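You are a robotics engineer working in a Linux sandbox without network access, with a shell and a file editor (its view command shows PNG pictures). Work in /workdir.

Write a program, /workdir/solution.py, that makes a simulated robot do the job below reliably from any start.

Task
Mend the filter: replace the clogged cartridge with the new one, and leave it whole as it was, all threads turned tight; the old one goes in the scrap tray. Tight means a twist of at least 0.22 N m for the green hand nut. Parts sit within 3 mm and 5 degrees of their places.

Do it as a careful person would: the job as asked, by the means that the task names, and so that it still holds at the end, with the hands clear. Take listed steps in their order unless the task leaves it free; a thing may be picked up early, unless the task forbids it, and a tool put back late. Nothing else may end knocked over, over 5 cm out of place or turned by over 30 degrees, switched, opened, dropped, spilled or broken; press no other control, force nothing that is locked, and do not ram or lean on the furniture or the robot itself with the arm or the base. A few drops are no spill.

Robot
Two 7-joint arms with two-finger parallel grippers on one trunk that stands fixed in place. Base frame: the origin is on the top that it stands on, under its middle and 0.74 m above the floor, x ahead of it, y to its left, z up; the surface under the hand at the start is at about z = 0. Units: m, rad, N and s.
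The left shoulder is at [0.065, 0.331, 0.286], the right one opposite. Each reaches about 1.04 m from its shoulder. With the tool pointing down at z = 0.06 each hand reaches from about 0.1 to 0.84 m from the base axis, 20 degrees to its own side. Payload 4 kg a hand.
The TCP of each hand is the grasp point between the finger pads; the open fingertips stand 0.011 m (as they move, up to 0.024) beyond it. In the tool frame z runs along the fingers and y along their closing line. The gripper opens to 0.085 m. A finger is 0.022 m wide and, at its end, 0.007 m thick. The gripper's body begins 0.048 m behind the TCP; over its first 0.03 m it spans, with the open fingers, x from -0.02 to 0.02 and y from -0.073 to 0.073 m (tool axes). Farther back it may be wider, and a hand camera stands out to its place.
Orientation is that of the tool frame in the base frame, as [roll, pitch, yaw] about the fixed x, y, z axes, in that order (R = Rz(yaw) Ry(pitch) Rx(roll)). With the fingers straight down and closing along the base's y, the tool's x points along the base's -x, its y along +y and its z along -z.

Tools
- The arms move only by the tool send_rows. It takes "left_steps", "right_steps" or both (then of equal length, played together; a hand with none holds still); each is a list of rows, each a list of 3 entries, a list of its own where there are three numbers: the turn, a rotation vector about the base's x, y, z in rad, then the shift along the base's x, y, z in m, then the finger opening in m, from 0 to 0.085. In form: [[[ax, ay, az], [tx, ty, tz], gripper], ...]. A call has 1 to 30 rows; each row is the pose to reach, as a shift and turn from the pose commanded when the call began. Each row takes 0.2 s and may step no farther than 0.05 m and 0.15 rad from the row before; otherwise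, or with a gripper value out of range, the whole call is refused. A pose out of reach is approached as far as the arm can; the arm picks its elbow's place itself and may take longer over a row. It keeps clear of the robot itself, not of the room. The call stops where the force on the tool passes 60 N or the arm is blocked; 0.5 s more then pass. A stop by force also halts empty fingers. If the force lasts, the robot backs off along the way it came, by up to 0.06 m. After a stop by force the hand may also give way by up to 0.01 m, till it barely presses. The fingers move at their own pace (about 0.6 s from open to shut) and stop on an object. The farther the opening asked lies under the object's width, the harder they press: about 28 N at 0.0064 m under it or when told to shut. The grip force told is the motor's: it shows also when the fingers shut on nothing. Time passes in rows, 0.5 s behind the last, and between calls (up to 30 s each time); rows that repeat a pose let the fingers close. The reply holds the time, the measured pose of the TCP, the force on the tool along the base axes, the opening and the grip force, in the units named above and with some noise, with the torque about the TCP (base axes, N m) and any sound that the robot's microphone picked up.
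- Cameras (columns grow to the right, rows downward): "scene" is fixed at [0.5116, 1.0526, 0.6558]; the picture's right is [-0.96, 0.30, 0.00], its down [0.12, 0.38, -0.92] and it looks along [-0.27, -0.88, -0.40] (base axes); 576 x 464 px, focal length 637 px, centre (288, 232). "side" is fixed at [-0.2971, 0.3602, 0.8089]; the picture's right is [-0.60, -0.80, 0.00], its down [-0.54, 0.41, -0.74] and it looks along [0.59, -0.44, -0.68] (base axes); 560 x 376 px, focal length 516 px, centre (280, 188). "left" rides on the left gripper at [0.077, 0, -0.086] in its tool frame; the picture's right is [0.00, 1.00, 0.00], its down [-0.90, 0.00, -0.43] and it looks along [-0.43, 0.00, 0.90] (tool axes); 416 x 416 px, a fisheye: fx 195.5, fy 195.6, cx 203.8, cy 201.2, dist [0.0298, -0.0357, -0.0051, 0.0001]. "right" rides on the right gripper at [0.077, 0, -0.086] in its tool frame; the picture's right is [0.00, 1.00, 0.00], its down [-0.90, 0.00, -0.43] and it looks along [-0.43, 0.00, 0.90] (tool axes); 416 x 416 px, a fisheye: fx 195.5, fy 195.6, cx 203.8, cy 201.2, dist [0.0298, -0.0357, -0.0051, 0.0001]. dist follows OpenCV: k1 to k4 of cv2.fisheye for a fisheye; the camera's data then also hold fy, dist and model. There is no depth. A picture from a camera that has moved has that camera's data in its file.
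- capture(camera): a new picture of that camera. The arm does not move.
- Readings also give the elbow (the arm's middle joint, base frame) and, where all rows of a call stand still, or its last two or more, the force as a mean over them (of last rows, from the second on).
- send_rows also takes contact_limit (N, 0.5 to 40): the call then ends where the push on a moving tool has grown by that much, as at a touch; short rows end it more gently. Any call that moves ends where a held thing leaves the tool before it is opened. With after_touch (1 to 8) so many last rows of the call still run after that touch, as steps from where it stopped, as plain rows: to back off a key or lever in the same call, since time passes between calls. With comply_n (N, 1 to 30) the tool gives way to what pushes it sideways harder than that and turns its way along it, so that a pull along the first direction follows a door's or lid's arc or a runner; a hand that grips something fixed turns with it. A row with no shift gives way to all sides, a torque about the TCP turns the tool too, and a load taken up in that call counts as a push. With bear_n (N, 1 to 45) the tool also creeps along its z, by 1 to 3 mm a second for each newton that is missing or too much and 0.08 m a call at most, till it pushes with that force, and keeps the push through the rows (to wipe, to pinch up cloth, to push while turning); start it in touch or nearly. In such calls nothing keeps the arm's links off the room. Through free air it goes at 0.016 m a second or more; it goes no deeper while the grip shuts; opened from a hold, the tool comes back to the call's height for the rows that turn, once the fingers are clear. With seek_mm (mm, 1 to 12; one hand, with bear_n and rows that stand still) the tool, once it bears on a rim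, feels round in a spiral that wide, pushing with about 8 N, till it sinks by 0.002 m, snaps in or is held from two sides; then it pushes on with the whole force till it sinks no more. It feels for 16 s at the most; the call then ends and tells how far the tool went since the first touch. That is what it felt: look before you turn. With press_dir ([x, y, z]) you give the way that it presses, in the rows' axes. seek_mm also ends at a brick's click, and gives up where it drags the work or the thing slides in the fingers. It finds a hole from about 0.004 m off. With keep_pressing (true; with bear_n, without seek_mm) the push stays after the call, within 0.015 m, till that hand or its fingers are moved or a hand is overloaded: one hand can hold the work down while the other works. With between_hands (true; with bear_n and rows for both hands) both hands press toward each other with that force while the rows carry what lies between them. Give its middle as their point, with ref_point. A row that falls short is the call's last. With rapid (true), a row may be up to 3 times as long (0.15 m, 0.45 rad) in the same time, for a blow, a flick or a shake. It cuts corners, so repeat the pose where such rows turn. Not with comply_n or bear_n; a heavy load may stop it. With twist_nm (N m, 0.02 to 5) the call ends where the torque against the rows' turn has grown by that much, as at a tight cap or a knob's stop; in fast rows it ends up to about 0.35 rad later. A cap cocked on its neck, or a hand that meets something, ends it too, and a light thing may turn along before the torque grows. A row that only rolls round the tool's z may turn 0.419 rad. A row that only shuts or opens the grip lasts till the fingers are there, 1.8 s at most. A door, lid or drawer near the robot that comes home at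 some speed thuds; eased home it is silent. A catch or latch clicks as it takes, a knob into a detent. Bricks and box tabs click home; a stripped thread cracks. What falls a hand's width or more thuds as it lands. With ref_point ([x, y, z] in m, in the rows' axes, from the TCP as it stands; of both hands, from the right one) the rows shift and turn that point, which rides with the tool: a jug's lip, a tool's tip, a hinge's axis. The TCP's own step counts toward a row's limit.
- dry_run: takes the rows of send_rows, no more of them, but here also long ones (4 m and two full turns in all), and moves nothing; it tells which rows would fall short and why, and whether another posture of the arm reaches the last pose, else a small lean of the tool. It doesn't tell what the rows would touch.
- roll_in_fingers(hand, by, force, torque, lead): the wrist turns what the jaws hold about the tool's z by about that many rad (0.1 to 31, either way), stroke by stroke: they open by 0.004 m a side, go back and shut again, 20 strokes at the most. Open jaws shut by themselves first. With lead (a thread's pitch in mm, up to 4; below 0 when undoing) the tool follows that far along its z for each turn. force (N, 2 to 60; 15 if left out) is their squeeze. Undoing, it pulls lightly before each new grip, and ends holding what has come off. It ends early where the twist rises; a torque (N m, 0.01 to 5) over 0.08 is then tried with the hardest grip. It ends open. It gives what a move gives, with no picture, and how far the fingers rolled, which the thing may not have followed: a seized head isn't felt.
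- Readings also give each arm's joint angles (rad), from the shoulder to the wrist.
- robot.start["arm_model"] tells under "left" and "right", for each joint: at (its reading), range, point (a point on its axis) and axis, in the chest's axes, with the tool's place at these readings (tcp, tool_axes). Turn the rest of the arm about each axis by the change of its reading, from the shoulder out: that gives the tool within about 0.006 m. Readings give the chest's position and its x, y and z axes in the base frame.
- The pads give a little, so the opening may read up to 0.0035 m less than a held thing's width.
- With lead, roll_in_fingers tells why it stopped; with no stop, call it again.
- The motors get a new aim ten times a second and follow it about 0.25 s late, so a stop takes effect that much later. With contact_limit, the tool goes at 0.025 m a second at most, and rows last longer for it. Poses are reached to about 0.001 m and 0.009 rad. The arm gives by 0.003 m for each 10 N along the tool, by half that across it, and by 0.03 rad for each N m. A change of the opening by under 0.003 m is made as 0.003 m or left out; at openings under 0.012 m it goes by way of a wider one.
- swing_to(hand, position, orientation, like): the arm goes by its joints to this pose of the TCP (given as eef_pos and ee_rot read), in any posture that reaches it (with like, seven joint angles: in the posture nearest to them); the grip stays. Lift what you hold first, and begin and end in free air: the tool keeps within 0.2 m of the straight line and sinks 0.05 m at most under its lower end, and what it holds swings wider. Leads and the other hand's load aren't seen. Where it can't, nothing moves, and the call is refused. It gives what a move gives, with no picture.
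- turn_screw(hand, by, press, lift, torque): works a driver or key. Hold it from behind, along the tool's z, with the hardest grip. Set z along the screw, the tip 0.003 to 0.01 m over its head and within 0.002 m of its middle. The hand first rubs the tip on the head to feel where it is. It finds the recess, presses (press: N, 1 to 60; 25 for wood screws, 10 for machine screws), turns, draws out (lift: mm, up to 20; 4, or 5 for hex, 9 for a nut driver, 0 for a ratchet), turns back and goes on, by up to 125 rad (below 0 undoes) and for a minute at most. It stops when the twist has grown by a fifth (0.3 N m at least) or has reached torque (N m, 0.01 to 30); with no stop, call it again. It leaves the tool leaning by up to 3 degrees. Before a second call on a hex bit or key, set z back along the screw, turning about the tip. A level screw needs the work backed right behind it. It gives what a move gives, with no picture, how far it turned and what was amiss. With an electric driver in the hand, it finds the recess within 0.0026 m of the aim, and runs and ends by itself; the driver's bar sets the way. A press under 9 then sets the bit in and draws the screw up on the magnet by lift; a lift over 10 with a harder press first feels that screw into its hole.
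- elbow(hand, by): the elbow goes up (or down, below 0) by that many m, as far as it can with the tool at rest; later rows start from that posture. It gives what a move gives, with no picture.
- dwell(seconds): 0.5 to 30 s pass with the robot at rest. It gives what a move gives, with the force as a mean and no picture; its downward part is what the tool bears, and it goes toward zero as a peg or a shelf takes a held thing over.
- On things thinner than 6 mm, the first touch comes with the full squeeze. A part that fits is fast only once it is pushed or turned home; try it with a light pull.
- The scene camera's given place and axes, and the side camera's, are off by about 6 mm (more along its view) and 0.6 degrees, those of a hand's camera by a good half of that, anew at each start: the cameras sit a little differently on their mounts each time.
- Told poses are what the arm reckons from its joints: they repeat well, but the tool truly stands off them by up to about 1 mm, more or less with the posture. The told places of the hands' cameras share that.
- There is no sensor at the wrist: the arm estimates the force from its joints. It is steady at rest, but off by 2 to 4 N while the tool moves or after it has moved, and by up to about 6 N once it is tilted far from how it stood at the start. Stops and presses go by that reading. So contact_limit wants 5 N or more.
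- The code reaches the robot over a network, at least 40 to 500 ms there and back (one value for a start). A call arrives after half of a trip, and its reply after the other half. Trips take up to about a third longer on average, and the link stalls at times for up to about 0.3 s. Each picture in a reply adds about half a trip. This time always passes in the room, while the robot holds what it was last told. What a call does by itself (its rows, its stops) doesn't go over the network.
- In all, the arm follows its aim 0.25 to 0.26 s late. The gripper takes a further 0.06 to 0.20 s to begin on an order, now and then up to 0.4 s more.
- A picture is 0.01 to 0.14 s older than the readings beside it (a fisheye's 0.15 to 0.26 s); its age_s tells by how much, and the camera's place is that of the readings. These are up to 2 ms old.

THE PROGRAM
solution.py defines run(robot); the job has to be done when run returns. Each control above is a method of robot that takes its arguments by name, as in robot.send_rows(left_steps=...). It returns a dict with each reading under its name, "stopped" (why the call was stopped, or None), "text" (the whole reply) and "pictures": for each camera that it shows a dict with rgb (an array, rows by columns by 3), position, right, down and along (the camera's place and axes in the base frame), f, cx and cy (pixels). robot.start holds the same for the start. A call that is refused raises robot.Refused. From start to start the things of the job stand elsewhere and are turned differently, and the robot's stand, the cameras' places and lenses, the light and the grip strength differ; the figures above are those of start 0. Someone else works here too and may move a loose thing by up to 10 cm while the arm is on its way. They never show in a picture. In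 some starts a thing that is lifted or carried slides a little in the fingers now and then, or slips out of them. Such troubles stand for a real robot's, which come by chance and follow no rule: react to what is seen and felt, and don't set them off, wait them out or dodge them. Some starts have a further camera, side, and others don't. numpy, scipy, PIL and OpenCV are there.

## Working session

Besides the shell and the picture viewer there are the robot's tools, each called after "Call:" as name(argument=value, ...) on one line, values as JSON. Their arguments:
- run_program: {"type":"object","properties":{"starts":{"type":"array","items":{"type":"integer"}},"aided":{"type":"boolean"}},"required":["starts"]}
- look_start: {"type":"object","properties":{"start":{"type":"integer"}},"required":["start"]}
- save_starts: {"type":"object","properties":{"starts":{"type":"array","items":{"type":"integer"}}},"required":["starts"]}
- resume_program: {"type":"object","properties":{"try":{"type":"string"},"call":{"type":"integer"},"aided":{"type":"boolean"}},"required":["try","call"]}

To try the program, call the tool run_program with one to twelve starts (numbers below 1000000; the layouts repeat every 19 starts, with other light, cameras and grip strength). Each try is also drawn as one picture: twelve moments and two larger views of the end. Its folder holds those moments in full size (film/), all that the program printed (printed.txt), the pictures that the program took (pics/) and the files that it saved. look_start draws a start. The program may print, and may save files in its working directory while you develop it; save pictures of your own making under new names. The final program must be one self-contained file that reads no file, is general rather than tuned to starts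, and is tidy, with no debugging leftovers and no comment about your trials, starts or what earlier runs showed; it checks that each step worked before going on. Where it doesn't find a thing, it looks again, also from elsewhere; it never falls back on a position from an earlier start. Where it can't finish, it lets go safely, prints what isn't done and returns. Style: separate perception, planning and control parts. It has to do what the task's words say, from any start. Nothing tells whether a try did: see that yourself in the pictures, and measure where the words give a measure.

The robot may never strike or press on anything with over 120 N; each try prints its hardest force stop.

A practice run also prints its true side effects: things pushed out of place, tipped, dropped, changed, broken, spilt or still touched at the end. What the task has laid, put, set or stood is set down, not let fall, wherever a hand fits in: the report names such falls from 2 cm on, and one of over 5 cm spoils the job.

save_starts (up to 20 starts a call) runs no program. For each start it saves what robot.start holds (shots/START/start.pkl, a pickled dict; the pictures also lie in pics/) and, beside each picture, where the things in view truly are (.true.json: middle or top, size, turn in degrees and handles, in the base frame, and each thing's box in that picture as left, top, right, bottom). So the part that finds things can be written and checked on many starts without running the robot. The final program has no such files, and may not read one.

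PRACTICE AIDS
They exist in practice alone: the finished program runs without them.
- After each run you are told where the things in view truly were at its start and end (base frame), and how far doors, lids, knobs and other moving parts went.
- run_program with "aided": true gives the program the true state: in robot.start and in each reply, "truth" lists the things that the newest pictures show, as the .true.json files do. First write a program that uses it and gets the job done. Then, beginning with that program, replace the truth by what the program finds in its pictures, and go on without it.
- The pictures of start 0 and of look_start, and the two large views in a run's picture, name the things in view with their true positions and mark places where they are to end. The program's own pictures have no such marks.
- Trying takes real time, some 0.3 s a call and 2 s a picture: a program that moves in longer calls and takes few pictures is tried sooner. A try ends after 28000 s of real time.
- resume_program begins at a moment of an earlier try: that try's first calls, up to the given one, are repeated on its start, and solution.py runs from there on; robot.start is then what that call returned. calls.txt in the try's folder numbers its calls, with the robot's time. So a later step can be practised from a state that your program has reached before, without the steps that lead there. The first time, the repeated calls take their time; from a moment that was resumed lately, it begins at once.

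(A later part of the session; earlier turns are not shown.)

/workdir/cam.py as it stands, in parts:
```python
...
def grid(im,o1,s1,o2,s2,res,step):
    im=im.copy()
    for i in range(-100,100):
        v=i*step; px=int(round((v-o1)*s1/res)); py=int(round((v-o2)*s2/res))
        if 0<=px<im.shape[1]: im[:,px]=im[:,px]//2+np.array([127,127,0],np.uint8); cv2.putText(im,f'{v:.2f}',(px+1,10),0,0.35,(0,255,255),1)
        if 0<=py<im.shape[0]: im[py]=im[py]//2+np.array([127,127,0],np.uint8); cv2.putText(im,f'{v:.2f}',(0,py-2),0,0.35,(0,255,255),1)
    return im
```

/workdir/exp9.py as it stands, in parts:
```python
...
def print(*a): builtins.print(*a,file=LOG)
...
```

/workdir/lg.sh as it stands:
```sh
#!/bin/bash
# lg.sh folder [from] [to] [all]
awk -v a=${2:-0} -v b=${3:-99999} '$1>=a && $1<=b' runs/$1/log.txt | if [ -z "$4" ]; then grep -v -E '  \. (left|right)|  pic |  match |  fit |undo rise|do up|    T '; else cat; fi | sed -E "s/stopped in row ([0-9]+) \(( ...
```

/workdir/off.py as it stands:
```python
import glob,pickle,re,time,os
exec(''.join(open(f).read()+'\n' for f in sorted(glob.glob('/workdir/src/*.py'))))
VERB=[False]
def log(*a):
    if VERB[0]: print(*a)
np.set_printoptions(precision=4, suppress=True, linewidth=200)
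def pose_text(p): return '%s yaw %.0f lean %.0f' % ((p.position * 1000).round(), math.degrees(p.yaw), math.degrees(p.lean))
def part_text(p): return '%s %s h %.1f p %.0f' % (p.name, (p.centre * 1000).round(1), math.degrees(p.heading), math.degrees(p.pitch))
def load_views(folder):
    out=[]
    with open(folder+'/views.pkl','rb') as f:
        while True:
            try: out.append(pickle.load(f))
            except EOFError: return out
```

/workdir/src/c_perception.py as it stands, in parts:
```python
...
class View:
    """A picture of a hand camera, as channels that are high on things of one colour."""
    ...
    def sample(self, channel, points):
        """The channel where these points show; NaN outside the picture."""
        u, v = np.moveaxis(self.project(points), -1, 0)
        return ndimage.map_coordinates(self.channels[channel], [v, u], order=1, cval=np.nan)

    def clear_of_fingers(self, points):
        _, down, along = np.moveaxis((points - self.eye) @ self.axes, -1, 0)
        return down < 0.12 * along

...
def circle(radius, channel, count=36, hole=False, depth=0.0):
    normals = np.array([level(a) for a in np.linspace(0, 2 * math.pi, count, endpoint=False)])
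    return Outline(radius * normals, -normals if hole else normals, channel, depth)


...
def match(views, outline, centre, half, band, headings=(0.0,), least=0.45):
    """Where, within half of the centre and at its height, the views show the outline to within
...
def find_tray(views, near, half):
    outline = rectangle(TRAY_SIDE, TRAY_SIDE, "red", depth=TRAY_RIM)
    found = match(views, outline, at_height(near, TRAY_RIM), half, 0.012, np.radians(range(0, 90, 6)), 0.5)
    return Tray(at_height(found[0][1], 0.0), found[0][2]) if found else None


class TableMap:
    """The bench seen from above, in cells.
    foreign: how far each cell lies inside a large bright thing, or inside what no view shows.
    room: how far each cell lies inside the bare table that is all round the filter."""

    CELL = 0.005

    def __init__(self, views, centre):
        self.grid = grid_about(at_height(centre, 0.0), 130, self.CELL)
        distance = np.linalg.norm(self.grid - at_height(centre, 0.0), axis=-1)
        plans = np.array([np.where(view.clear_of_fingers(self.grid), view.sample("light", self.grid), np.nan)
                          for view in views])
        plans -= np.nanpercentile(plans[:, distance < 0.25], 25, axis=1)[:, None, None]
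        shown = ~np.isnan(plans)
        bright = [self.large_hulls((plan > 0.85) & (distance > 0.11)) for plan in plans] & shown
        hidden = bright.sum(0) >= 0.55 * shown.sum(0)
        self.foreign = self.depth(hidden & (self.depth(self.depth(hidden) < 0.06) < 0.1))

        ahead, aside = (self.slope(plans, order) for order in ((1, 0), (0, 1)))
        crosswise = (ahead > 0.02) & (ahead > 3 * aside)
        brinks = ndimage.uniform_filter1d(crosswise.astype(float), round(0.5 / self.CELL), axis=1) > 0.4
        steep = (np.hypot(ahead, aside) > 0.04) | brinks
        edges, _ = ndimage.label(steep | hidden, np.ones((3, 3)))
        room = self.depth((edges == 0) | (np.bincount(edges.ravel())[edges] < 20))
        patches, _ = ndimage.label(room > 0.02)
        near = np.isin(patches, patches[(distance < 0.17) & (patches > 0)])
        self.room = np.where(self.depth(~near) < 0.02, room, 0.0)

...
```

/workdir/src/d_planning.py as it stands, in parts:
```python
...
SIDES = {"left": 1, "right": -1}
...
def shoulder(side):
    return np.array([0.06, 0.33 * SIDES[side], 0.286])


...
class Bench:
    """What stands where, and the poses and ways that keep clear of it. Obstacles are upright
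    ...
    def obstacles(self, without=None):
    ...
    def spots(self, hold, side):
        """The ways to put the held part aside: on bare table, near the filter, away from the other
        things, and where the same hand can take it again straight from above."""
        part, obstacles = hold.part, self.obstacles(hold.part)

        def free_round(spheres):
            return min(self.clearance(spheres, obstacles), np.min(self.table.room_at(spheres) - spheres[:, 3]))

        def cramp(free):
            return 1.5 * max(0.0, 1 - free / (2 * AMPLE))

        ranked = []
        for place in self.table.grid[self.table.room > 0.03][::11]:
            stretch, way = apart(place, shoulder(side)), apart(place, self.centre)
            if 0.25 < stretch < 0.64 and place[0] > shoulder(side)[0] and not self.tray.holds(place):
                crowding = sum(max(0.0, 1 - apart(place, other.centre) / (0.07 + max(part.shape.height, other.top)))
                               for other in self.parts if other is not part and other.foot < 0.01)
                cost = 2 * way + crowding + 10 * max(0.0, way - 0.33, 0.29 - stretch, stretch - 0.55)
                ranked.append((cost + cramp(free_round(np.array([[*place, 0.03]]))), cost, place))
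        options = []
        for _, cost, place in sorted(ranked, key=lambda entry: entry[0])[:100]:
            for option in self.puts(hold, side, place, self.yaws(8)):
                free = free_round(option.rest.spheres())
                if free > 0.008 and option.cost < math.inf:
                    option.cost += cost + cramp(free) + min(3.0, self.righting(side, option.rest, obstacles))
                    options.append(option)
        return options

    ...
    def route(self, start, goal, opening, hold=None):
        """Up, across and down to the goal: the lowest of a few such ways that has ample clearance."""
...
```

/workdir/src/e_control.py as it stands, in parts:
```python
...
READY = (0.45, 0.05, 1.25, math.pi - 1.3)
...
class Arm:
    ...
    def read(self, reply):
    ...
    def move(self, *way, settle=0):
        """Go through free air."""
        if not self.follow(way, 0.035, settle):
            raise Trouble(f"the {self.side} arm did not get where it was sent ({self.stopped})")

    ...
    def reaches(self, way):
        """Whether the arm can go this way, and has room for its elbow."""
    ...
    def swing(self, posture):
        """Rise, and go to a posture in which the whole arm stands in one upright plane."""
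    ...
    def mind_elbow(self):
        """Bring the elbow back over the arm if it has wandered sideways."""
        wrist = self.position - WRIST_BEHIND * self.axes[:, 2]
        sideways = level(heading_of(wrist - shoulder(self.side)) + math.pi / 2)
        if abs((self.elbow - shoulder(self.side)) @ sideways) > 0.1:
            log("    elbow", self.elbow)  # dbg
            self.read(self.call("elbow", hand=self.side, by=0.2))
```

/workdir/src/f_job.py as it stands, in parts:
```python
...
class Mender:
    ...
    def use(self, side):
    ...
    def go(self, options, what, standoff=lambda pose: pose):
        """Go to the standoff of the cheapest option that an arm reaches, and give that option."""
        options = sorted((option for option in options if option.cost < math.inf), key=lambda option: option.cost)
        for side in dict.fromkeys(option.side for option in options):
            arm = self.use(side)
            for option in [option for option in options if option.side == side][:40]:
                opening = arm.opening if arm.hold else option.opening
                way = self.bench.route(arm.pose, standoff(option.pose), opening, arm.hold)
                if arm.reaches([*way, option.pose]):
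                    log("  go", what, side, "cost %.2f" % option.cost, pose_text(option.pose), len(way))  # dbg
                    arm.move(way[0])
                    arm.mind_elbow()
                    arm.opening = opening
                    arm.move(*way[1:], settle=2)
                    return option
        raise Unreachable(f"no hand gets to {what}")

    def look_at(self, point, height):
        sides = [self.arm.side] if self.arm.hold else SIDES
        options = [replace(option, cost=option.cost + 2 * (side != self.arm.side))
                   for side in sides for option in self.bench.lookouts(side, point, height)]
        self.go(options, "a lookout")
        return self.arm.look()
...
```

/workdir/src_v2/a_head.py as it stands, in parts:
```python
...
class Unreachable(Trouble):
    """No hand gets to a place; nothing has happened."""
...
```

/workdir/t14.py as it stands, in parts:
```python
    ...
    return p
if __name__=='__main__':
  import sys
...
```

```bash
cd /workdir && W=230 ./lg.sh 017_start101 600 680 | grep -v -E 'lookout' | head -40; W=200 ./lg.sh 017_start99 370 500 | grep -v -E 'lookout' | head -40
```

```text
 601.0   sight yoke [340.3 342.    6. ] h 91.0 p 0 -> yoke [340.6 341.    6. ] h 91.1 p 0
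 607.1   in hand yoke [340.5 341.    6. ] h 91.1 p 0 -> yoke [340.8 340.3   6. ] h 91.4 p 0
 607.1     dry left hand would fall short: row 5, 6, 7 (row 5: the arm would meet the robot's body; short by 0.023 m and 1.641 rad; another posture of the arm reaches the last pose)
 607.1 TROUBLE no hand gets to the filter
 607.1   go a free spot left cost 0.86 [339.8 342.3  25.9] yaw 270 lean 0 3
 621.5   lower short 0.1 TOUCH
 624.4   sight yoke [340.1 341.6   6. ] h 450.4 p 0 -> yoke [340.1 342.8   6. ] h 450.8 p 0
 628.0   go the yoke left cost 0.08 [340.1 342.8  25.5] yaw 271 lean 0 3
 631.7   sight yoke [340.1 342.8   6. ] h 450.8 p 0 -> yoke [340.2 342.4   6. ] h 450.8 p 0
 638.0   in hand yoke [339.8 342.4   6. ] h 450.8 p 0 -> yoke [340.5 342.    6. ] h 451.0 p 0
 638.0     dry left hand would fall short: row 5, 6, 7 (row 5: the arm would meet the robot's body; short by 0.023 m and 1.623 rad; another posture of the arm reaches the last pose)
 638.0 TROUBLE no hand gets to the filter
 638.0   go a free spot left cost 0.86 [339.4 341.7  25.1] yaw 270 lean -0 3
 652.2   lower short 0.1 TOUCH
 655.0   sight yoke [340.1 341.6   6. ] h 450.4 p 0 -> yoke [339.7 342.1   6. ] h 450.9 p 0
 658.4   go the yoke left cost 0.08 [339.7 342.1  25.5] yaw 271 lean 0 3
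 662.2   sight yoke [339.7 342.1   6. ] h 450.9 p 0 -> yoke [339.7 342.3   6. ] h 451.0 p 0
 668.4   in hand yoke [340.1 342.3   6. ] h 451.0 p 0 -> yoke [340.4 342.1   6. ] h 451.3 p 0
 668.4     dry left hand would fall short: row 5, 6, 7 (row 5: the arm would meet the robot's body; short by 0.023 m and 1.623 rad; another posture of the arm reaches the last pose)
 668.4 TROUBLE no hand gets to the filter
 668.4   go a free spot left cost 0.86 [339.8 341.7  25.5] yaw 270 lean -0 3
 432.9   go a free spot left cost 1.89 [269.2 155.4  25.5] yaw 0 lean -0 3
 434.9     elbow [-0.0761  0.195   0.6608]
 456.2   lower short 0.6 TOUCH
 459.5   sight left nut [269.  154.7  13. ] h 540.1 p 0 -> left nut [269.8 154.1  13. ] h 29.6 p 0
 459.5 STEP take off the yoke
 459.5     dry left hand would fall short: row 3, 4, 5 (row 3: joint 1 at its end (1 is at the shoulder); short by 0.033 m and 0.332 rad; another posture of the arm reaches the last pose)
 473.6   go the yoke right cost 1.68 [189.   19.7 165.5] yaw 270 lean 0 3
 479.1   sight yoke [189.   19.7 146. ] h 90.2 p 0 -> yoke [188.8  19.5 146. ] h 89.8 p 0
 486.4   in hand yoke [188.9  19.5 146. ] h 89.8 p 0 -> yoke [188.8  20.  146. ] h 89.8 p 0
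 488.8 TROUBLE the yoke slipped out of the fingers
 495.9   guess 0.95 yoke [189.1  19.9 146. ] h 90.0 p 0
```

```bash
cd /workdir && W=200 ./lg.sh 017_start99 500 710 | grep -v -E 'lookout' | head -24; grep -h -E ' dry |elbow \[' runs/017_*/log.txt | cut -c8-190 | sed -E 's/row [0-9, ]+//g; s/short by.*rad//' | sort | uniq -c | sort -rn | head -30; W=200 ./lg.sh 017_start99 430 475 all | grep ' \. ' | cut -c1-150
```

```text
 507.2       recognise 0.75 yoke [188.5  20.3 146. ] h 90.1 p 0
 507.2   found yoke [187.9  20.4 146. ] h 90.4 p 0
 517.8   go the yoke left cost 0.88 [187.9  20.4 165.5] yaw 90 lean 0 3
 523.0   sight yoke [187.9  20.4 146. ] h 90.4 p 0 -> yoke [188.6  20.3 146. ] h 90.4 p 0
 530.2   in hand yoke [188.8  20.3 146. ] h 90.4 p 0 -> yoke [188.   19.7 146. ] h 90.1 p 0
 533.3     dry left hand would fall short: row 6, 7 (row 6: the arm would meet the other arm; short by 0.148 m and 0.0 rad; no clear posture reaches the last pose from here; it does with the tool turn
 533.3 TROUBLE no hand gets to a free spot
 533.3     dry left hand would fall short: row 6, 7 (row 6: the arm would meet the other arm; short by 0.148 m and 0.0 rad; no clear posture reaches the last pose from here; it does with the tool turn
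 546.3   guess 0.94 yoke [189.   19.7 146. ] h 90.0 p 0
 557.6       recognise 0.75 yoke [189.2  18.9 146. ] h 90.5 p 0
 557.6   found yoke [189.1  18.7 146. ] h 90.7 p 0
 557.6   go the yoke left cost 0.88 [189.1  18.7 165.5] yaw 91 lean 0 3
 563.1   sight yoke [189.1  18.7 146. ] h 90.7 p 0 -> yoke [189.3  19.8 146. ] h 90.6 p 0
 570.4   in hand yoke [189.2  19.8 146. ] h 90.6 p 0 -> yoke [188.3  19.1 146. ] h 90.3 p 0
 573.5     dry left hand would fall short: row 5, 6 (row 5: the arm would meet the other arm; short by 0.148 m and 0.0 rad; no clear posture reaches the last pose from here; it does with the tool turn
 573.5 TROUBLE no hand gets to a free spot
 573.5     dry left hand would fall short: row 5, 6 (row 5: the arm would meet the other arm; short by 0.148 m and 0.0 rad; no clear posture reaches the last pose from here; it does with the tool turn
 586.6   guess 0.93 yoke [189.   19.7 146. ] h 90.0 p 0
 598.2       recognise 0.81 yoke [189.1  18.8 146. ] h 90.4 p 0
 598.2   found yoke [189.  19. 146.] h 90.7 p 0
 598.2   go the yoke left cost 0.88 [189.   19.  165.5] yaw 91 lean 0 3
 603.8   sight yoke [189.  19. 146.] h 90.7 p 0 -> yoke [188.8  19.9 146. ] h 90.7 p 0
 611.0   in hand yoke [189.2  19.9 146. ] h 90.7 p 0 -> yoke [188.   19.3 146. ] h 90.2 p 0
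 614.1     dry left hand would fall short: row 4, 5, 6 (row 4: the arm would meet the other arm; short by 0.012 m and 0.105 rad; no clear posture reaches the last pose from here; it does with the tool
      8     dry left hand would fall short: (: the arm would meet the robot's body; ; another posture of the arm reaches the last pose)
      5     dry left hand would fall short: (: joint 6, 7 at its end (1 is at the shoulder); ; another posture of the arm reaches the last pose)
      4     dry left hand would fall short: (: the arm would meet the other arm; ; no clear posture reaches the last pose from here; it does with the
      4     dry left hand would fall short: (: the arm would meet the other arm; ; no clear posture reaches the last pose from here; it does wit
      2     dry right hand would fall short: (: joint 6, 7 at its end (1 is at the shoulder); ; another posture of the arm reaches the last pose)
      2     dry left hand would fall short: (: joint 7 at its end (1 is at the shoulder); ; another posture of the arm reaches the last pose)
      2     dry left hand would fall short: (: joint 1 at its end (1 is at the shoulder); ; another posture of the arm reaches the last pose)
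      1     elbow [0.268  0.2781 0.6479]
      1     elbow [0.2412 0.302  0.6651]
      1     elbow [0.2231 0.1661 0.6369]
      1     elbow [0.2219 0.1691 0.6399]
      1     elbow [0.22   0.2832 0.6719]
      1     elbow [0.2162 0.284  0.674 ]
      1     elbow [0.2159 0.4489 0.658 ]
      1     elbow [0.2141 0.2529 0.67  ]
      1     elbow [0.2118 0.3009 0.677 ]
      1     elbow [0.2091 0.251  0.6709]
      1     elbow [0.177  0.1039 0.621 ]
      1     elbow [-0.1571  0.154   0.601 ]
      1     elbow [-0.1231  0.1251  0.6051]
      1     elbow [-0.1199  0.1301  0.6099]
      1     elbow [-0.116   0.228   0.6551]
      1     elbow [-0.1071  0.1091  0.6029]
      1     elbow [-0.1059  0.1101  0.604 ]
      1     elbow [-0.1041  0.1079  0.603 ]
      1     elbow [-0.102   0.1129  0.6079]
      1     elbow [-0.0999  0.112   0.6091]
      1     elbow [-0.0961  0.141   0.628 ]
      1     elbow [-0.094   0.2492  0.6691]
      1     elbow [-0.0939  0.134   0.6252]
 431.3         . left [189.4  76.5 188.8] yaw 237 lean 0 gap 30.4 gf 28.6 F [2.4, 3.4, -2.8] tw 0.080 elb [-0.07  0.17  0.66] q7 -1.332  
 432.9         . left [188.9  75.5 202.5] yaw 237 lean -0 gap 30.4 gf 27.6 F [1.7, 0.5, -3.1] tw 0.050 elb [-0.07  0.18  0.66] q7 -1.354  
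 434.9         . left [189.   76.1 232.3] yaw 237 lean 0 gap 30.4 gf 28.6 F [0.9, 0.7, -2.3] tw 0.030 elb [-0.08  0.2   0.66] q7 -1.393  
 437.5         . left [189.1  75.9 232.6] yaw 237 lean -0 gap 30.4 gf 28.6 F [0.8, 0.9, -2.2] tw 0.120 elb [0.04 0.3  0.71] q7 -1.965  
 442.5         . left [239.  125.6 232.8] yaw 89 lean -0 gap 30.4 gf 28.5 F [1.5, 0.9, -1.1] tw -0.040 elb [0.19 0.41 0.68] q7 0.19  
 446.9         . left [269.  155.4 155.9] yaw 0 lean 0 gap 30.4 gf 28.3 F [1.2, 0.3, -2.0] tw -0.140 elb [0.39 0.44 0.52] q7 1.189  
 451.9         . left [269.  155.2  59.1] yaw 0 lean -0 gap 30.4 gf 28.5 F [0.3, 0.0, -1.2] tw 0.320 elb [0.43 0.4  0.47] q7 0.997  
 453.2         . left [269.  155.5  49.1] yaw -0 lean -0 gap 30.4 gf 28.9 F [0.0, 0.6, -0.4] tw 0.310 elb [0.44 0.4  0.46] q7 0.976  
 456.2         . left [269.7 154.4  26.1] yaw 0 lean -0 gap 30.4 gf 28.5 F [0.2, 1.4, -1.4] tw 0.140 elb [0.45 0.39 0.44] q7 0.93 TOUCH
 457.8         . left [269.8 154.5  26. ] yaw 0 lean -0 gap 50.3 gf 0.0 F [0.4, 1.6, -1.9] tw 0.140 elb [0.45 0.39 0.44] q7 0.929  
 459.5         . left [269.1 155.   85.6] yaw 0 lean -0 gap 50.3 gf 0.0 F [1.8, 0.6, -2.4] tw 0.000 elb [0.42 0.42 0.49] q7 1.056  
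 463.2         . left [269.  155.7 330.3] yaw 0 lean -0 gap 50.3 gf 0.0 F [1.9, 1.3, -2.5] tw -0.070 elb [0.32 0.46 0.59] q7 1.429  
 470.9         . left [427.2 311.7 811.3] yaw 177 lean 57 gap 50.3 gf 0.0 F [-0.4, 2.7, -3.0] tw -0.250 elb [0.02 0.34 0.7 ] q7 -0.003  
 473.6         . right [ 351.2 -188.5  480.5] yaw 206 lean -0 gap 85.2 gf 0.0 F [0.0, -0.6, -0.8] tw 0.050 elb [ 0.08 -0.33  0.71] q7 -0.003  
```

```bash
cd /workdir && cat > t16.py <<'EOF'
# bench from an unaided run (no truth): parse the survey line
from off import *
import functools
@functools.cache
def bench_of(d):
    R=load_views(d); M={r['side']:r['mount'] for r in R}
    first=[r for r in R if not np.any(r['mount']) and r['position'][2]>0.3]
    V=[View(r['picture'],M[r['side']]) for r in first]
    s=open(d+'/log.txt').read(); i=s.index('survey {'); t=s[i:s.index('STEP',i)]
    n=[float(x) for x in re.findall(r'-?\d+\.\d*',t)]
    st=np.array(n[6:12]).reshape(2,3); c=st.mean(0)
    b=Bench({'left':st,'right':np.array(n[:6]).reshape(2,3)},TableMap(V,c),find_tray(V,c,0.35)); b.V=V; b.newc=np.array(n[-4:-1])
    return b
def draw(b,d):
    t=b.table
    plans=np.array([np.where(v.clear_of_fingers(t.grid),v.sample('light',t.grid),np.nan) for v in b.V])
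    g=np.nan_to_num(np.exp(np.nanmedian(plans,0))-20).clip(0,255)
    im=np.stack([g,g,g],-1)
    im[...,1]+=(t.room>0.03)*60+(t.room>0)*30; im[...,2]+=(t.foreign>0)*70+(t.foreign>0.04)*60
    im=cv2.resize(im.clip(0,255).astype(np.uint8)[::-1,::-1],None,fx=3,fy=3,interpolation=cv2.INTER_NEAREST)
    def px(p):
        c=(np.array(p[:2])-t.grid[0,0,:2])/t.CELL; n=len(t.grid)-1
        return int((n-c[1])*3),int((n-c[0])*3)
    for x,y,r,top in b.obstacles():
        if r!=0.012: cv2.circle(im,px((x,y)),max(1,int(r/t.CELL*3)),(255,200,0),1)
    for s in SIDES:
        for r in (0.25,0.64): cv2.circle(im,px(shoulder(s)),int(r/t.CELL*3),(0,255,255) if s=='left' else (255,0,255),1)
    im=im[140:560].copy(); cv2.putText(im,d,(4,16),0,0.5,(0,255,255),1); return im
if __name__=='__main__':
    import sys,warnings; warnings.simplefilter('ignore')
    ims=[draw(bench_of('runs/'+d),d) for d in sys.argv[1:]]
    while len(ims)%2: ims.append(ims[0]*0)
    cv2.imwrite('v/a.png',np.vstack([np.hstack(ims[i:i+2]) for i in range(0,len(ims),2)]))
EOF
python t16.py 017_start99 017_start103 017_start106 017_start98
```

```text
(no output)
```

View /workdir/v/a.png

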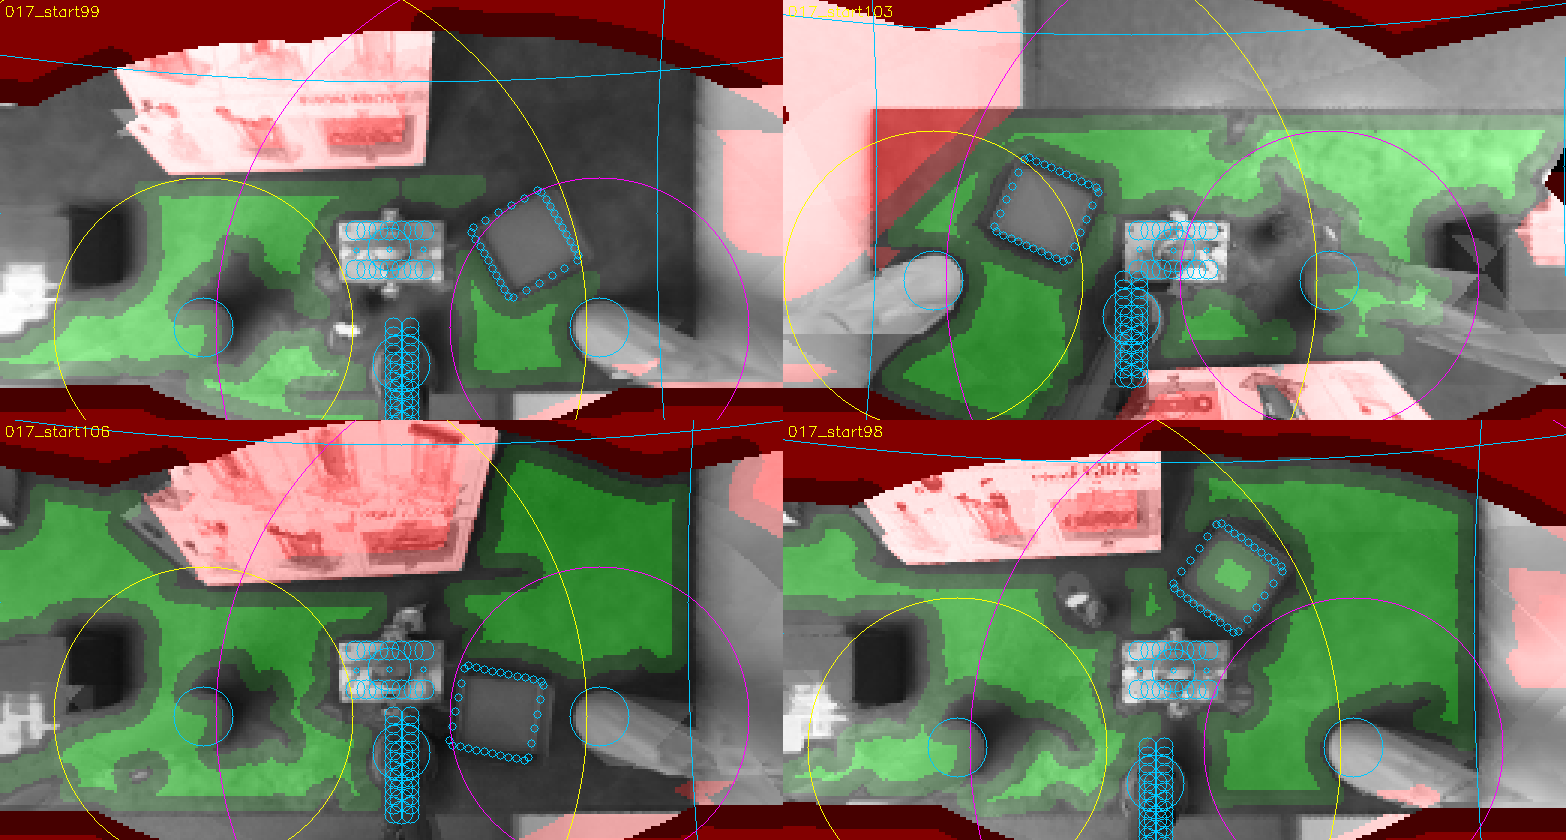

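```bash
cd /workdir && cat > elb.py <<'EOF'
import sys,re,glob
for d in sorted(glob.glob('runs/%s_start*'%sys.argv[1])):
    out={'left':[-1,0,9],'right':[-1,0,9]}
    for l in open(d+'/log.txt'):
        m=re.match(r'\s*([\d.]+)\s+\. (left|right).*elb \[([^\]]*)\]',l)
        if m:
            e=[float(x) for x in m[3].split()]; y=e[1]*(1 if m[2]=='left' else -1); o=out[m[2]]
            if y>o[0] and float(m[1])>0: o[:2]=y,float(m[1])
            o[2]=min(o[2],e[2])
    print(d[-4:],int(d.split('start')[1])%19,out)
EOF
python elb.py 017; python - <<'EOF'
def sub(f,a,b,n=1):
    p='/workdir/src/'+f; s=open(p).read(); assert s.count(a)==n,(f,a,s.count(a)); open(p,'w').write(s.replace(a,b))
sub('c_perception.py','''        near = np.isin(patches, patches[(distance < 0.17) & (patches > 0)])
''','''        abreast = (abs(self.grid[..., 0] - centre[0]) < 0.13) & (abs(self.grid[..., 1]) < 0.33)
        near = np.isin(patches, patches[abreast & (patches > 0)])
''')
sub('c_perception.py','''bare table that is all round the filter."""''','''bare table that reaches in between the arms, abreast of the filter."""''')
sub('d_planning.py','''        for _, cost, place in sorted(ranked, key=lambda entry: entry[0])[:100]:
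''','''        for _, cost, place in sorted(ranked, key=lambda entry: entry[0]):
            if len(options) > 400:
                break
''')
sub('f_job.py','''        """Go to the standoff of the cheapest option that an arm reaches, and give that option."""
        options = sorted((option for option in options if option.cost < math.inf), key=lambda option: option.cost)
        for side in dict.fromkeys(option.side for option in options):
            arm = self.use(side)
            for option in [option for option in options if option.side == side][:40]:
                opening = arm.opening if arm.hold else option.opening
                way = self.bench.route(arm.pose, standoff(option.pose), opening, arm.hold)
                if arm.reaches([*way, option.pose]):
                    log("  go", what, side, "cost %.2f" % option.cost, pose_text(option.pose), len(way))  # dbg
                    arm.move(way[0])
                    arm.mind_elbow()
                    arm.opening = opening
                    arm.move(*way[1:], settle=2)
                    return option
        raise Unreachable(f"no hand gets to {what}")
''','''        """Go to the standoff of the cheapest option that an arm reaches, and give that option.
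        An arm that reaches none of its best options from where it is starts afresh from its ready posture."""
        options = sorted((option for option in options if option.cost < math.inf), key=lambda option: option.cost)
        for side in dict.fromkeys(option.side for option in options):
            arm, own = self.use(side), [option for option in options if option.side == side]
            best = [option for option in own[:20] if option.cost < own[0].cost + 0.8]
            for index, option in enumerate(best + own[:60]):
                if index == len(best):
                    log("    afresh")  # dbg
                    arm.swing(READY)
                opening = arm.opening if arm.hold else option.opening
                way = self.bench.route(arm.pose, standoff(option.pose), opening, arm.hold)
                if arm.reaches([*way, option.pose]):
                    log("  go", what, side, "cost %.2f" % option.cost, pose_text(option.pose), len(way))  # dbg
                    arm.move(way[0])
                    arm.mind_elbow()
                    arm.opening = opening
                    arm.move(*way[1:], settle=2)
                    return option
        raise Unreachable(f"no hand gets to {what}")
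''')
EOF
python t16.py 017_start99 017_start103 017_start105 017_start96 017_start101 017_start100
```

```text
t100 5 {'left': [0.34, 7.8, 0.46], 'right': [0.34, 50.8, 0.56]}
t101 6 {'left': [0.39, 306.8, 0.53], 'right': [0.34, 45.1, 0.59]}
t102 7 {'left': [0.34, 8.0, 0.45], 'right': [0.34, 44.4, 0.58]}
t103 8 {'left': [0.34, 7.6, 0.56], 'right': [0.38, 24.9, 0.49]}
t104 9 {'left': [0.39, 291.0, 0.51], 'right': [0.34, 46.3, 0.56]}
t105 10 {'left': [0.47, 429.9, 0.43], 'right': [0.36, 700.6, 0.51]}
t106 11 {'left': [0.35, 437.7, 0.48], 'right': [0.34, 45.4, 0.63]}
rt95 0 {'left': [0.4, 490.7, 0.53], 'right': [0.34, 52.8, 0.59]}
rt96 1 {'left': [0.39, 248.1, 0.47], 'right': [0.34, 43.6, 0.59]}
rt97 2 {'left': [0.36, 506.5, 0.48], 'right': [0.34, 46.9, 0.62]}
rt98 3 {'left': [0.35, 430.4, 0.44], 'right': [0.34, 48.0, 0.65]}
rt99 4 {'left': [0.46, 463.2, 0.44], 'right': [0.37, 510.4, 0.61]}
```

View /workdir/v/a.png

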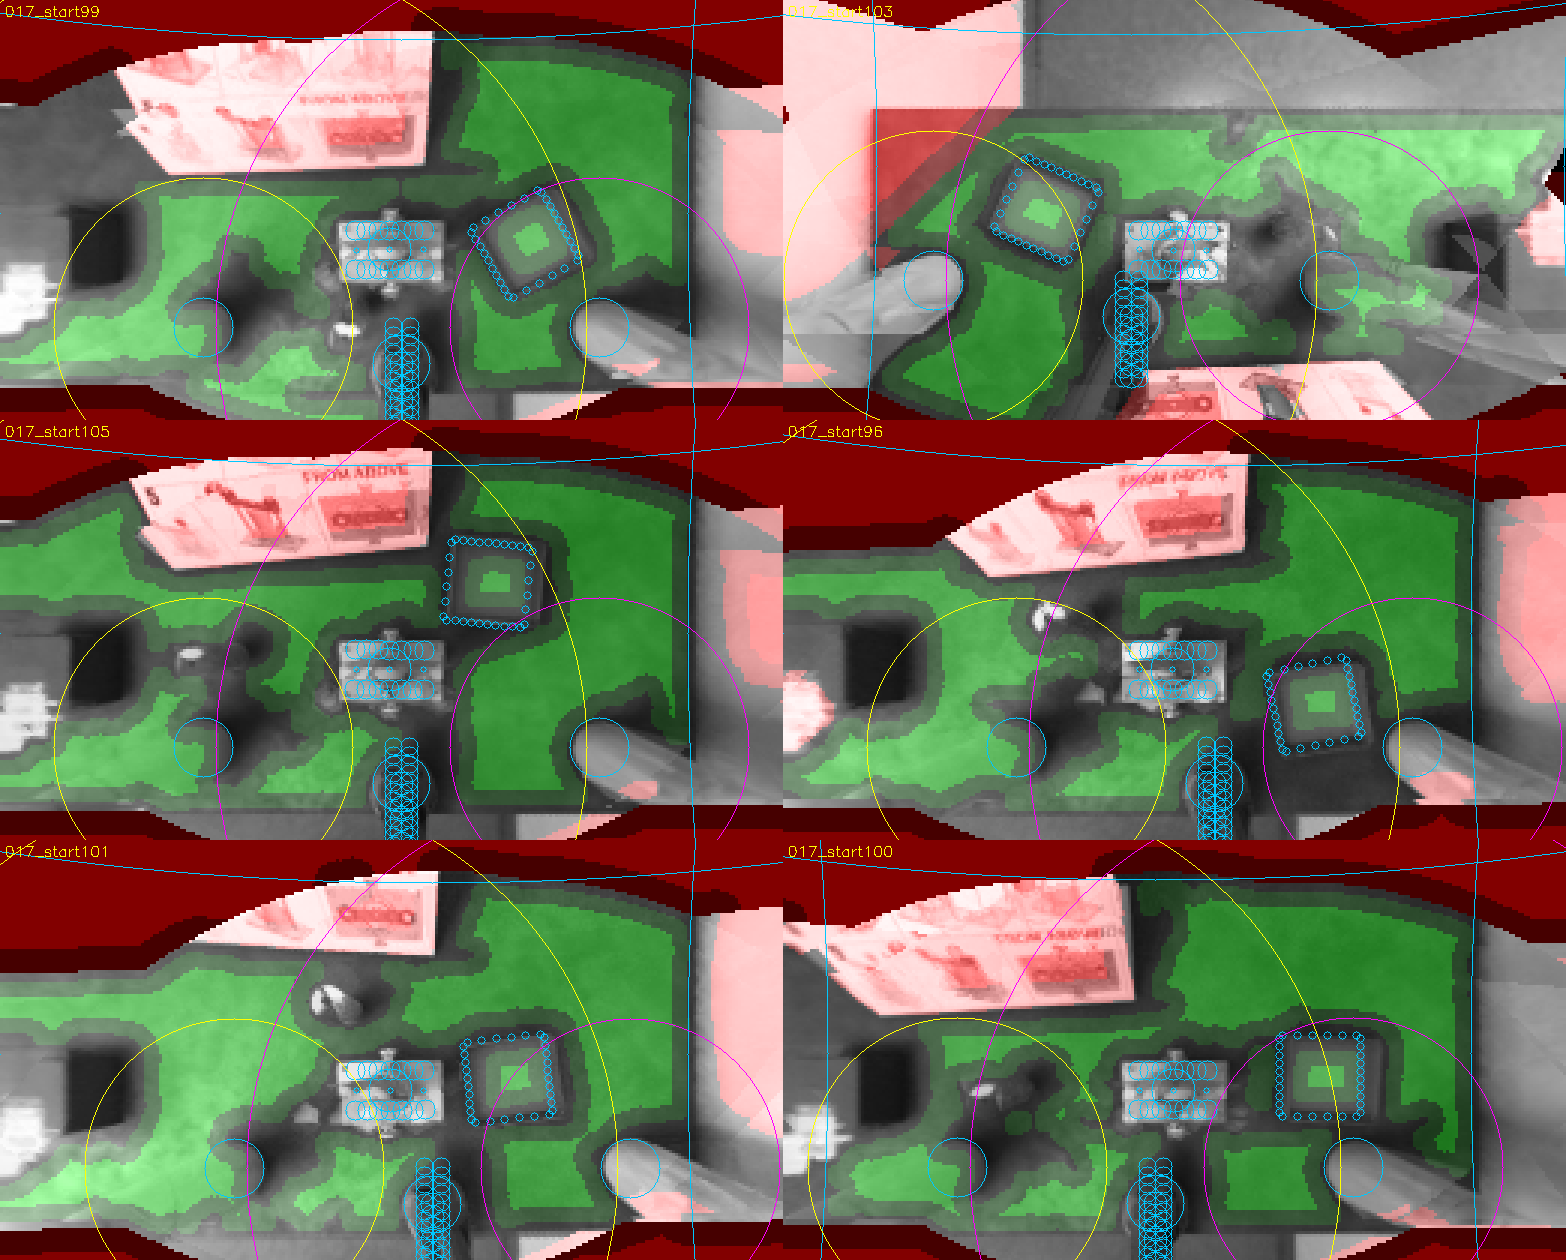

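```bash
cd /workdir && grep -H 'seated?' runs/017*/log.txt | cut -c1-170; grep -h 'lower short' runs/017*/log.txt | awk '{printf "%s ", $4} END{print ""}'; for s in 98 101 105; do W=130 ./lg.sh 017_start$s 0 9999 | grep -E 'slipped|found' ; done; grep -c pic runs/017_start99/log.txt; tail -3 runs/017_start99/calls.txt | cut -c1-150; W=150 ./lg.sh 017_start99 670 720 all | cut -c1-130 | tail -12; ls runs/017_start99/film
```

```text
runs/017_start103/log.txt: 542.1   seated? new cartridge [111.2 -69.1  88. ] h 284.8 p 0 -> new cartridge [108.6 -60.   88. ] h 284.8 p 0
runs/017_start103/log.txt: 545.4   seated? new cartridge [111.2 -69.1  88. ] h 284.8 p 0 -> new cartridge [109.  -60.9  88. ] h 284.8 p 0
runs/017_start103/log.txt: 548.5   seated? new cartridge [111.2 -69.1  88. ] h 284.8 p 0 -> new cartridge [108.  -56.9  88. ] h 284.8 p 0
runs/017_start103/log.txt: 551.5   seated? new cartridge [111.2 -69.1  88. ] h 284.8 p 0 -> new cartridge [107.  -53.3  88. ] h 284.8 p 0
runs/017_start103/log.txt: 554.8   seated? new cartridge [111.2 -69.1  88. ] h 284.8 p 0 -> new cartridge [107.1 -53.9  88. ] h 284.8 p 0
runs/017_start103/log.txt: 558.6   seated? new cartridge [111.2 -69.1  88. ] h 284.8 p 0 -> new cartridge [107.7 -58.3  88. ] h 284.8 p 0
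runs/017_start103/log.txt: 561.9   seated? new cartridge [111.2 -69.1  88. ] h 284.8 p 0 -> new cartridge [107.5 -56.7  88. ] h 284.8 p 0
runs/017_start105/log.txt: 792.7   seated? yoke [189.   19.2 146. ] h 89.8 p 0 -> None
runs/017_start105/log.txt: 796.1   seated? yoke [189.   19.2 146. ] h 89.8 p 0 -> None
runs/017_start105/log.txt: 799.5   seated? yoke [189.   19.2 146. ] h 89.8 p 0 -> None
runs/017_start105/log.txt: 804.6   seated? yoke [189.   19.2 146. ] h 89.8 p 0 -> yoke [189.7  19.1 146. ] h 89.9 p 0
runs/017_start105/log.txt: 832.4   seated? right nut [188.8 -36.8 173. ] h 104.8 p 0 -> right nut [188.3 -31.7 173. ] h -7.5 p 0
runs/017_start105/log.txt: 835.8   seated? right nut [188.8 -36.8 173. ] h 104.8 p 0 -> right nut [188.2 -31.9 173. ] h -5.8 p 0
runs/017_start105/log.txt: 839.0   seated? right nut [188.8 -36.8 173. ] h 104.8 p 0 -> right nut [189.4 -31.8 173. ] h -12.1 p 0
runs/017_start106/log.txt: 556.2   seated? yoke [138.2  19.7 146. ] h 90.4 p 0 -> None
runs/017_start95/log.txt: 639.0   seated? bell [190.   70.6  89.5] h 315.1 p 0 -> None
runs/017_start96/log.txt: 502.4   seated? new cartridge [188.5  69.7  88. ] h 285.0 p 0 -> new cartridge [188.   68.7  88. ] h 285.0 p 0
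0.4 0.3 0.1 24.5 -0.0 0.3 2.3 0.1 -0.5 -0.6 1.5 1.9 0.6 6.8 0.6 -0.2 -1.0 0.1 0.1 0.2 -0.1 -0.3 0.0 0.1 0.4 0.1 0.4 0.1 0.2 0.1 -0.0 -0.5 -0.8 4.6 0.3 0.0 -0.0 0.1 7.5 5.6 9.2 12.8 11.8 7.9 9.7 1.1 -0.1 0.1 -0.7 -0.6 0.3 0.3 0.3 0.1 0.3 0.1 0.4 -0.1 -0.7 -0.4 0.3 0.1 -0.5 -0.0 19.9 0.1 0.2 0.2 29.7 30.2 30.0 2.4 7.6 7.8 9.3 0.9 -0.5 0.4 0.4 0.2 0.3 0.1 -0.1 0.2 27.7 0.0 -0.5 -0.3 0.3 2.1 0.1 0.2 -0.2 0.2 81.9 0.2 0.1 -0.3 -0.7 4.0 3.0 0.0 0.5 0.3 12.9 0.5 -0.1 -0.6 -0.5 0.1 0.0 0.1 0.3 -0.0 -0.1 0.2 -0.2 -0.8 -0.6 -0.2 -0.3 2.1 0.1 19.8 -0.1 0.0 -1.7 6.4 0.0 -0.9 -0.4 0.0 0.6 
 532.5 TROUBLE the bell slipped out of the fingers
 546.9   found bell [300.7   6.9  27.3] h 175.1 p 90
 579.6   found bell [300.7   6.9  27.3] h -4.8 p 90
 635.5 TROUBLE the bell slipped out of the fingers
 650.8   found bell [ 362.  -293.6   27.3] h 176.2 p 90
 546.9 TROUBLE the bell slipped out of the fingers
 561.0   found bell [ 390.2 -155.7   49.5] h 0.0 p 0
 652.4 TROUBLE the yoke slipped out of the fingers
 669.1   found yoke [ 331.5 -325.     6. ] h 8.2 p 0
 690.9   found yoke [ 399.7 -364.3    6. ] h 6.9 p 0
 706.3 TROUBLE the yoke slipped out of the fingers
 724.2   found yoke [ 401.3 -361.9    6. ] h 175.7 p 0
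45
342 699.2 s send_rows
343 700.9 s send_rows
344 704.8 s swing_to
 687.0         . left [184.8  23.2 165.6] yaw 91 lean 0 gap 46.4 gf 0.1 F [1.4, -0.1, -1.2] tw 0.230 elb [0.18 0.26 0.68] q7 0.059
 693.2         . left [182.6  22.2 165.7] yaw 90 lean 0 gap 21.9 gf 15.7 F [-3.0, -0.7, -1.4] tw 0.190 elb [0.17 0.26 0.68] q7 0.0
 693.2         pic 45
 693.2       match yoke 0.85 [182.6  23.  152. ]
 693.2       fit blue agree 0.69 swell 0.2 px 0.65
 693.2   in hand yoke [182.6  23.  146. ] h 90.6 p 0 -> yoke [182.5  22.3 146. ] h 90.3 p 0
 696.3         . left [184.9  23.1 199.5] yaw 91 lean -0 gap 20.7 gf 19.0 F [2.0, 0.6, -4.3] tw -0.020 elb [0.16 0.28 0.69] q7 0.1
 696.3 TROUBLE the yoke slipped out of the fingers
 698.0         . left [185.   22.9 199.9] yaw 91 lean -0 gap 46.1 gf 0.2 F [2.0, 0.6, -1.0] tw 0.070 elb [0.16 0.28 0.69] q7 0.12 
 699.2         . left [185.2  22.7 230.1] yaw 91 lean -0 gap 46.1 gf 0.2 F [1.7, 0.7, -2.6] tw 0.090 elb [0.14 0.29 0.7 ] q7 0.175
 700.9         . left [185.1  22.4 330.9] yaw 91 lean 0 gap 46.1 gf 0.1 F [1.4, 0.5, -1.4] tw 0.040 elb [0.1  0.32 0.7 ] q7 0.29  
 704.8         . left [427.9 311.9 811.3] yaw 177 lean 57 gap 46.1 gf 0.1 F [-0.7, 2.6, -2.4] tw -0.320 elb [0.02 0.34 0.71] q7 0.
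00_0s.png
01_30s.png
02_69s.png
03_95s.png
04_118s.png
05_166s.png
06_210s.png
07_297s.png
08_370s.png
09_461s.png
10_638s.png
11_705s.png
```

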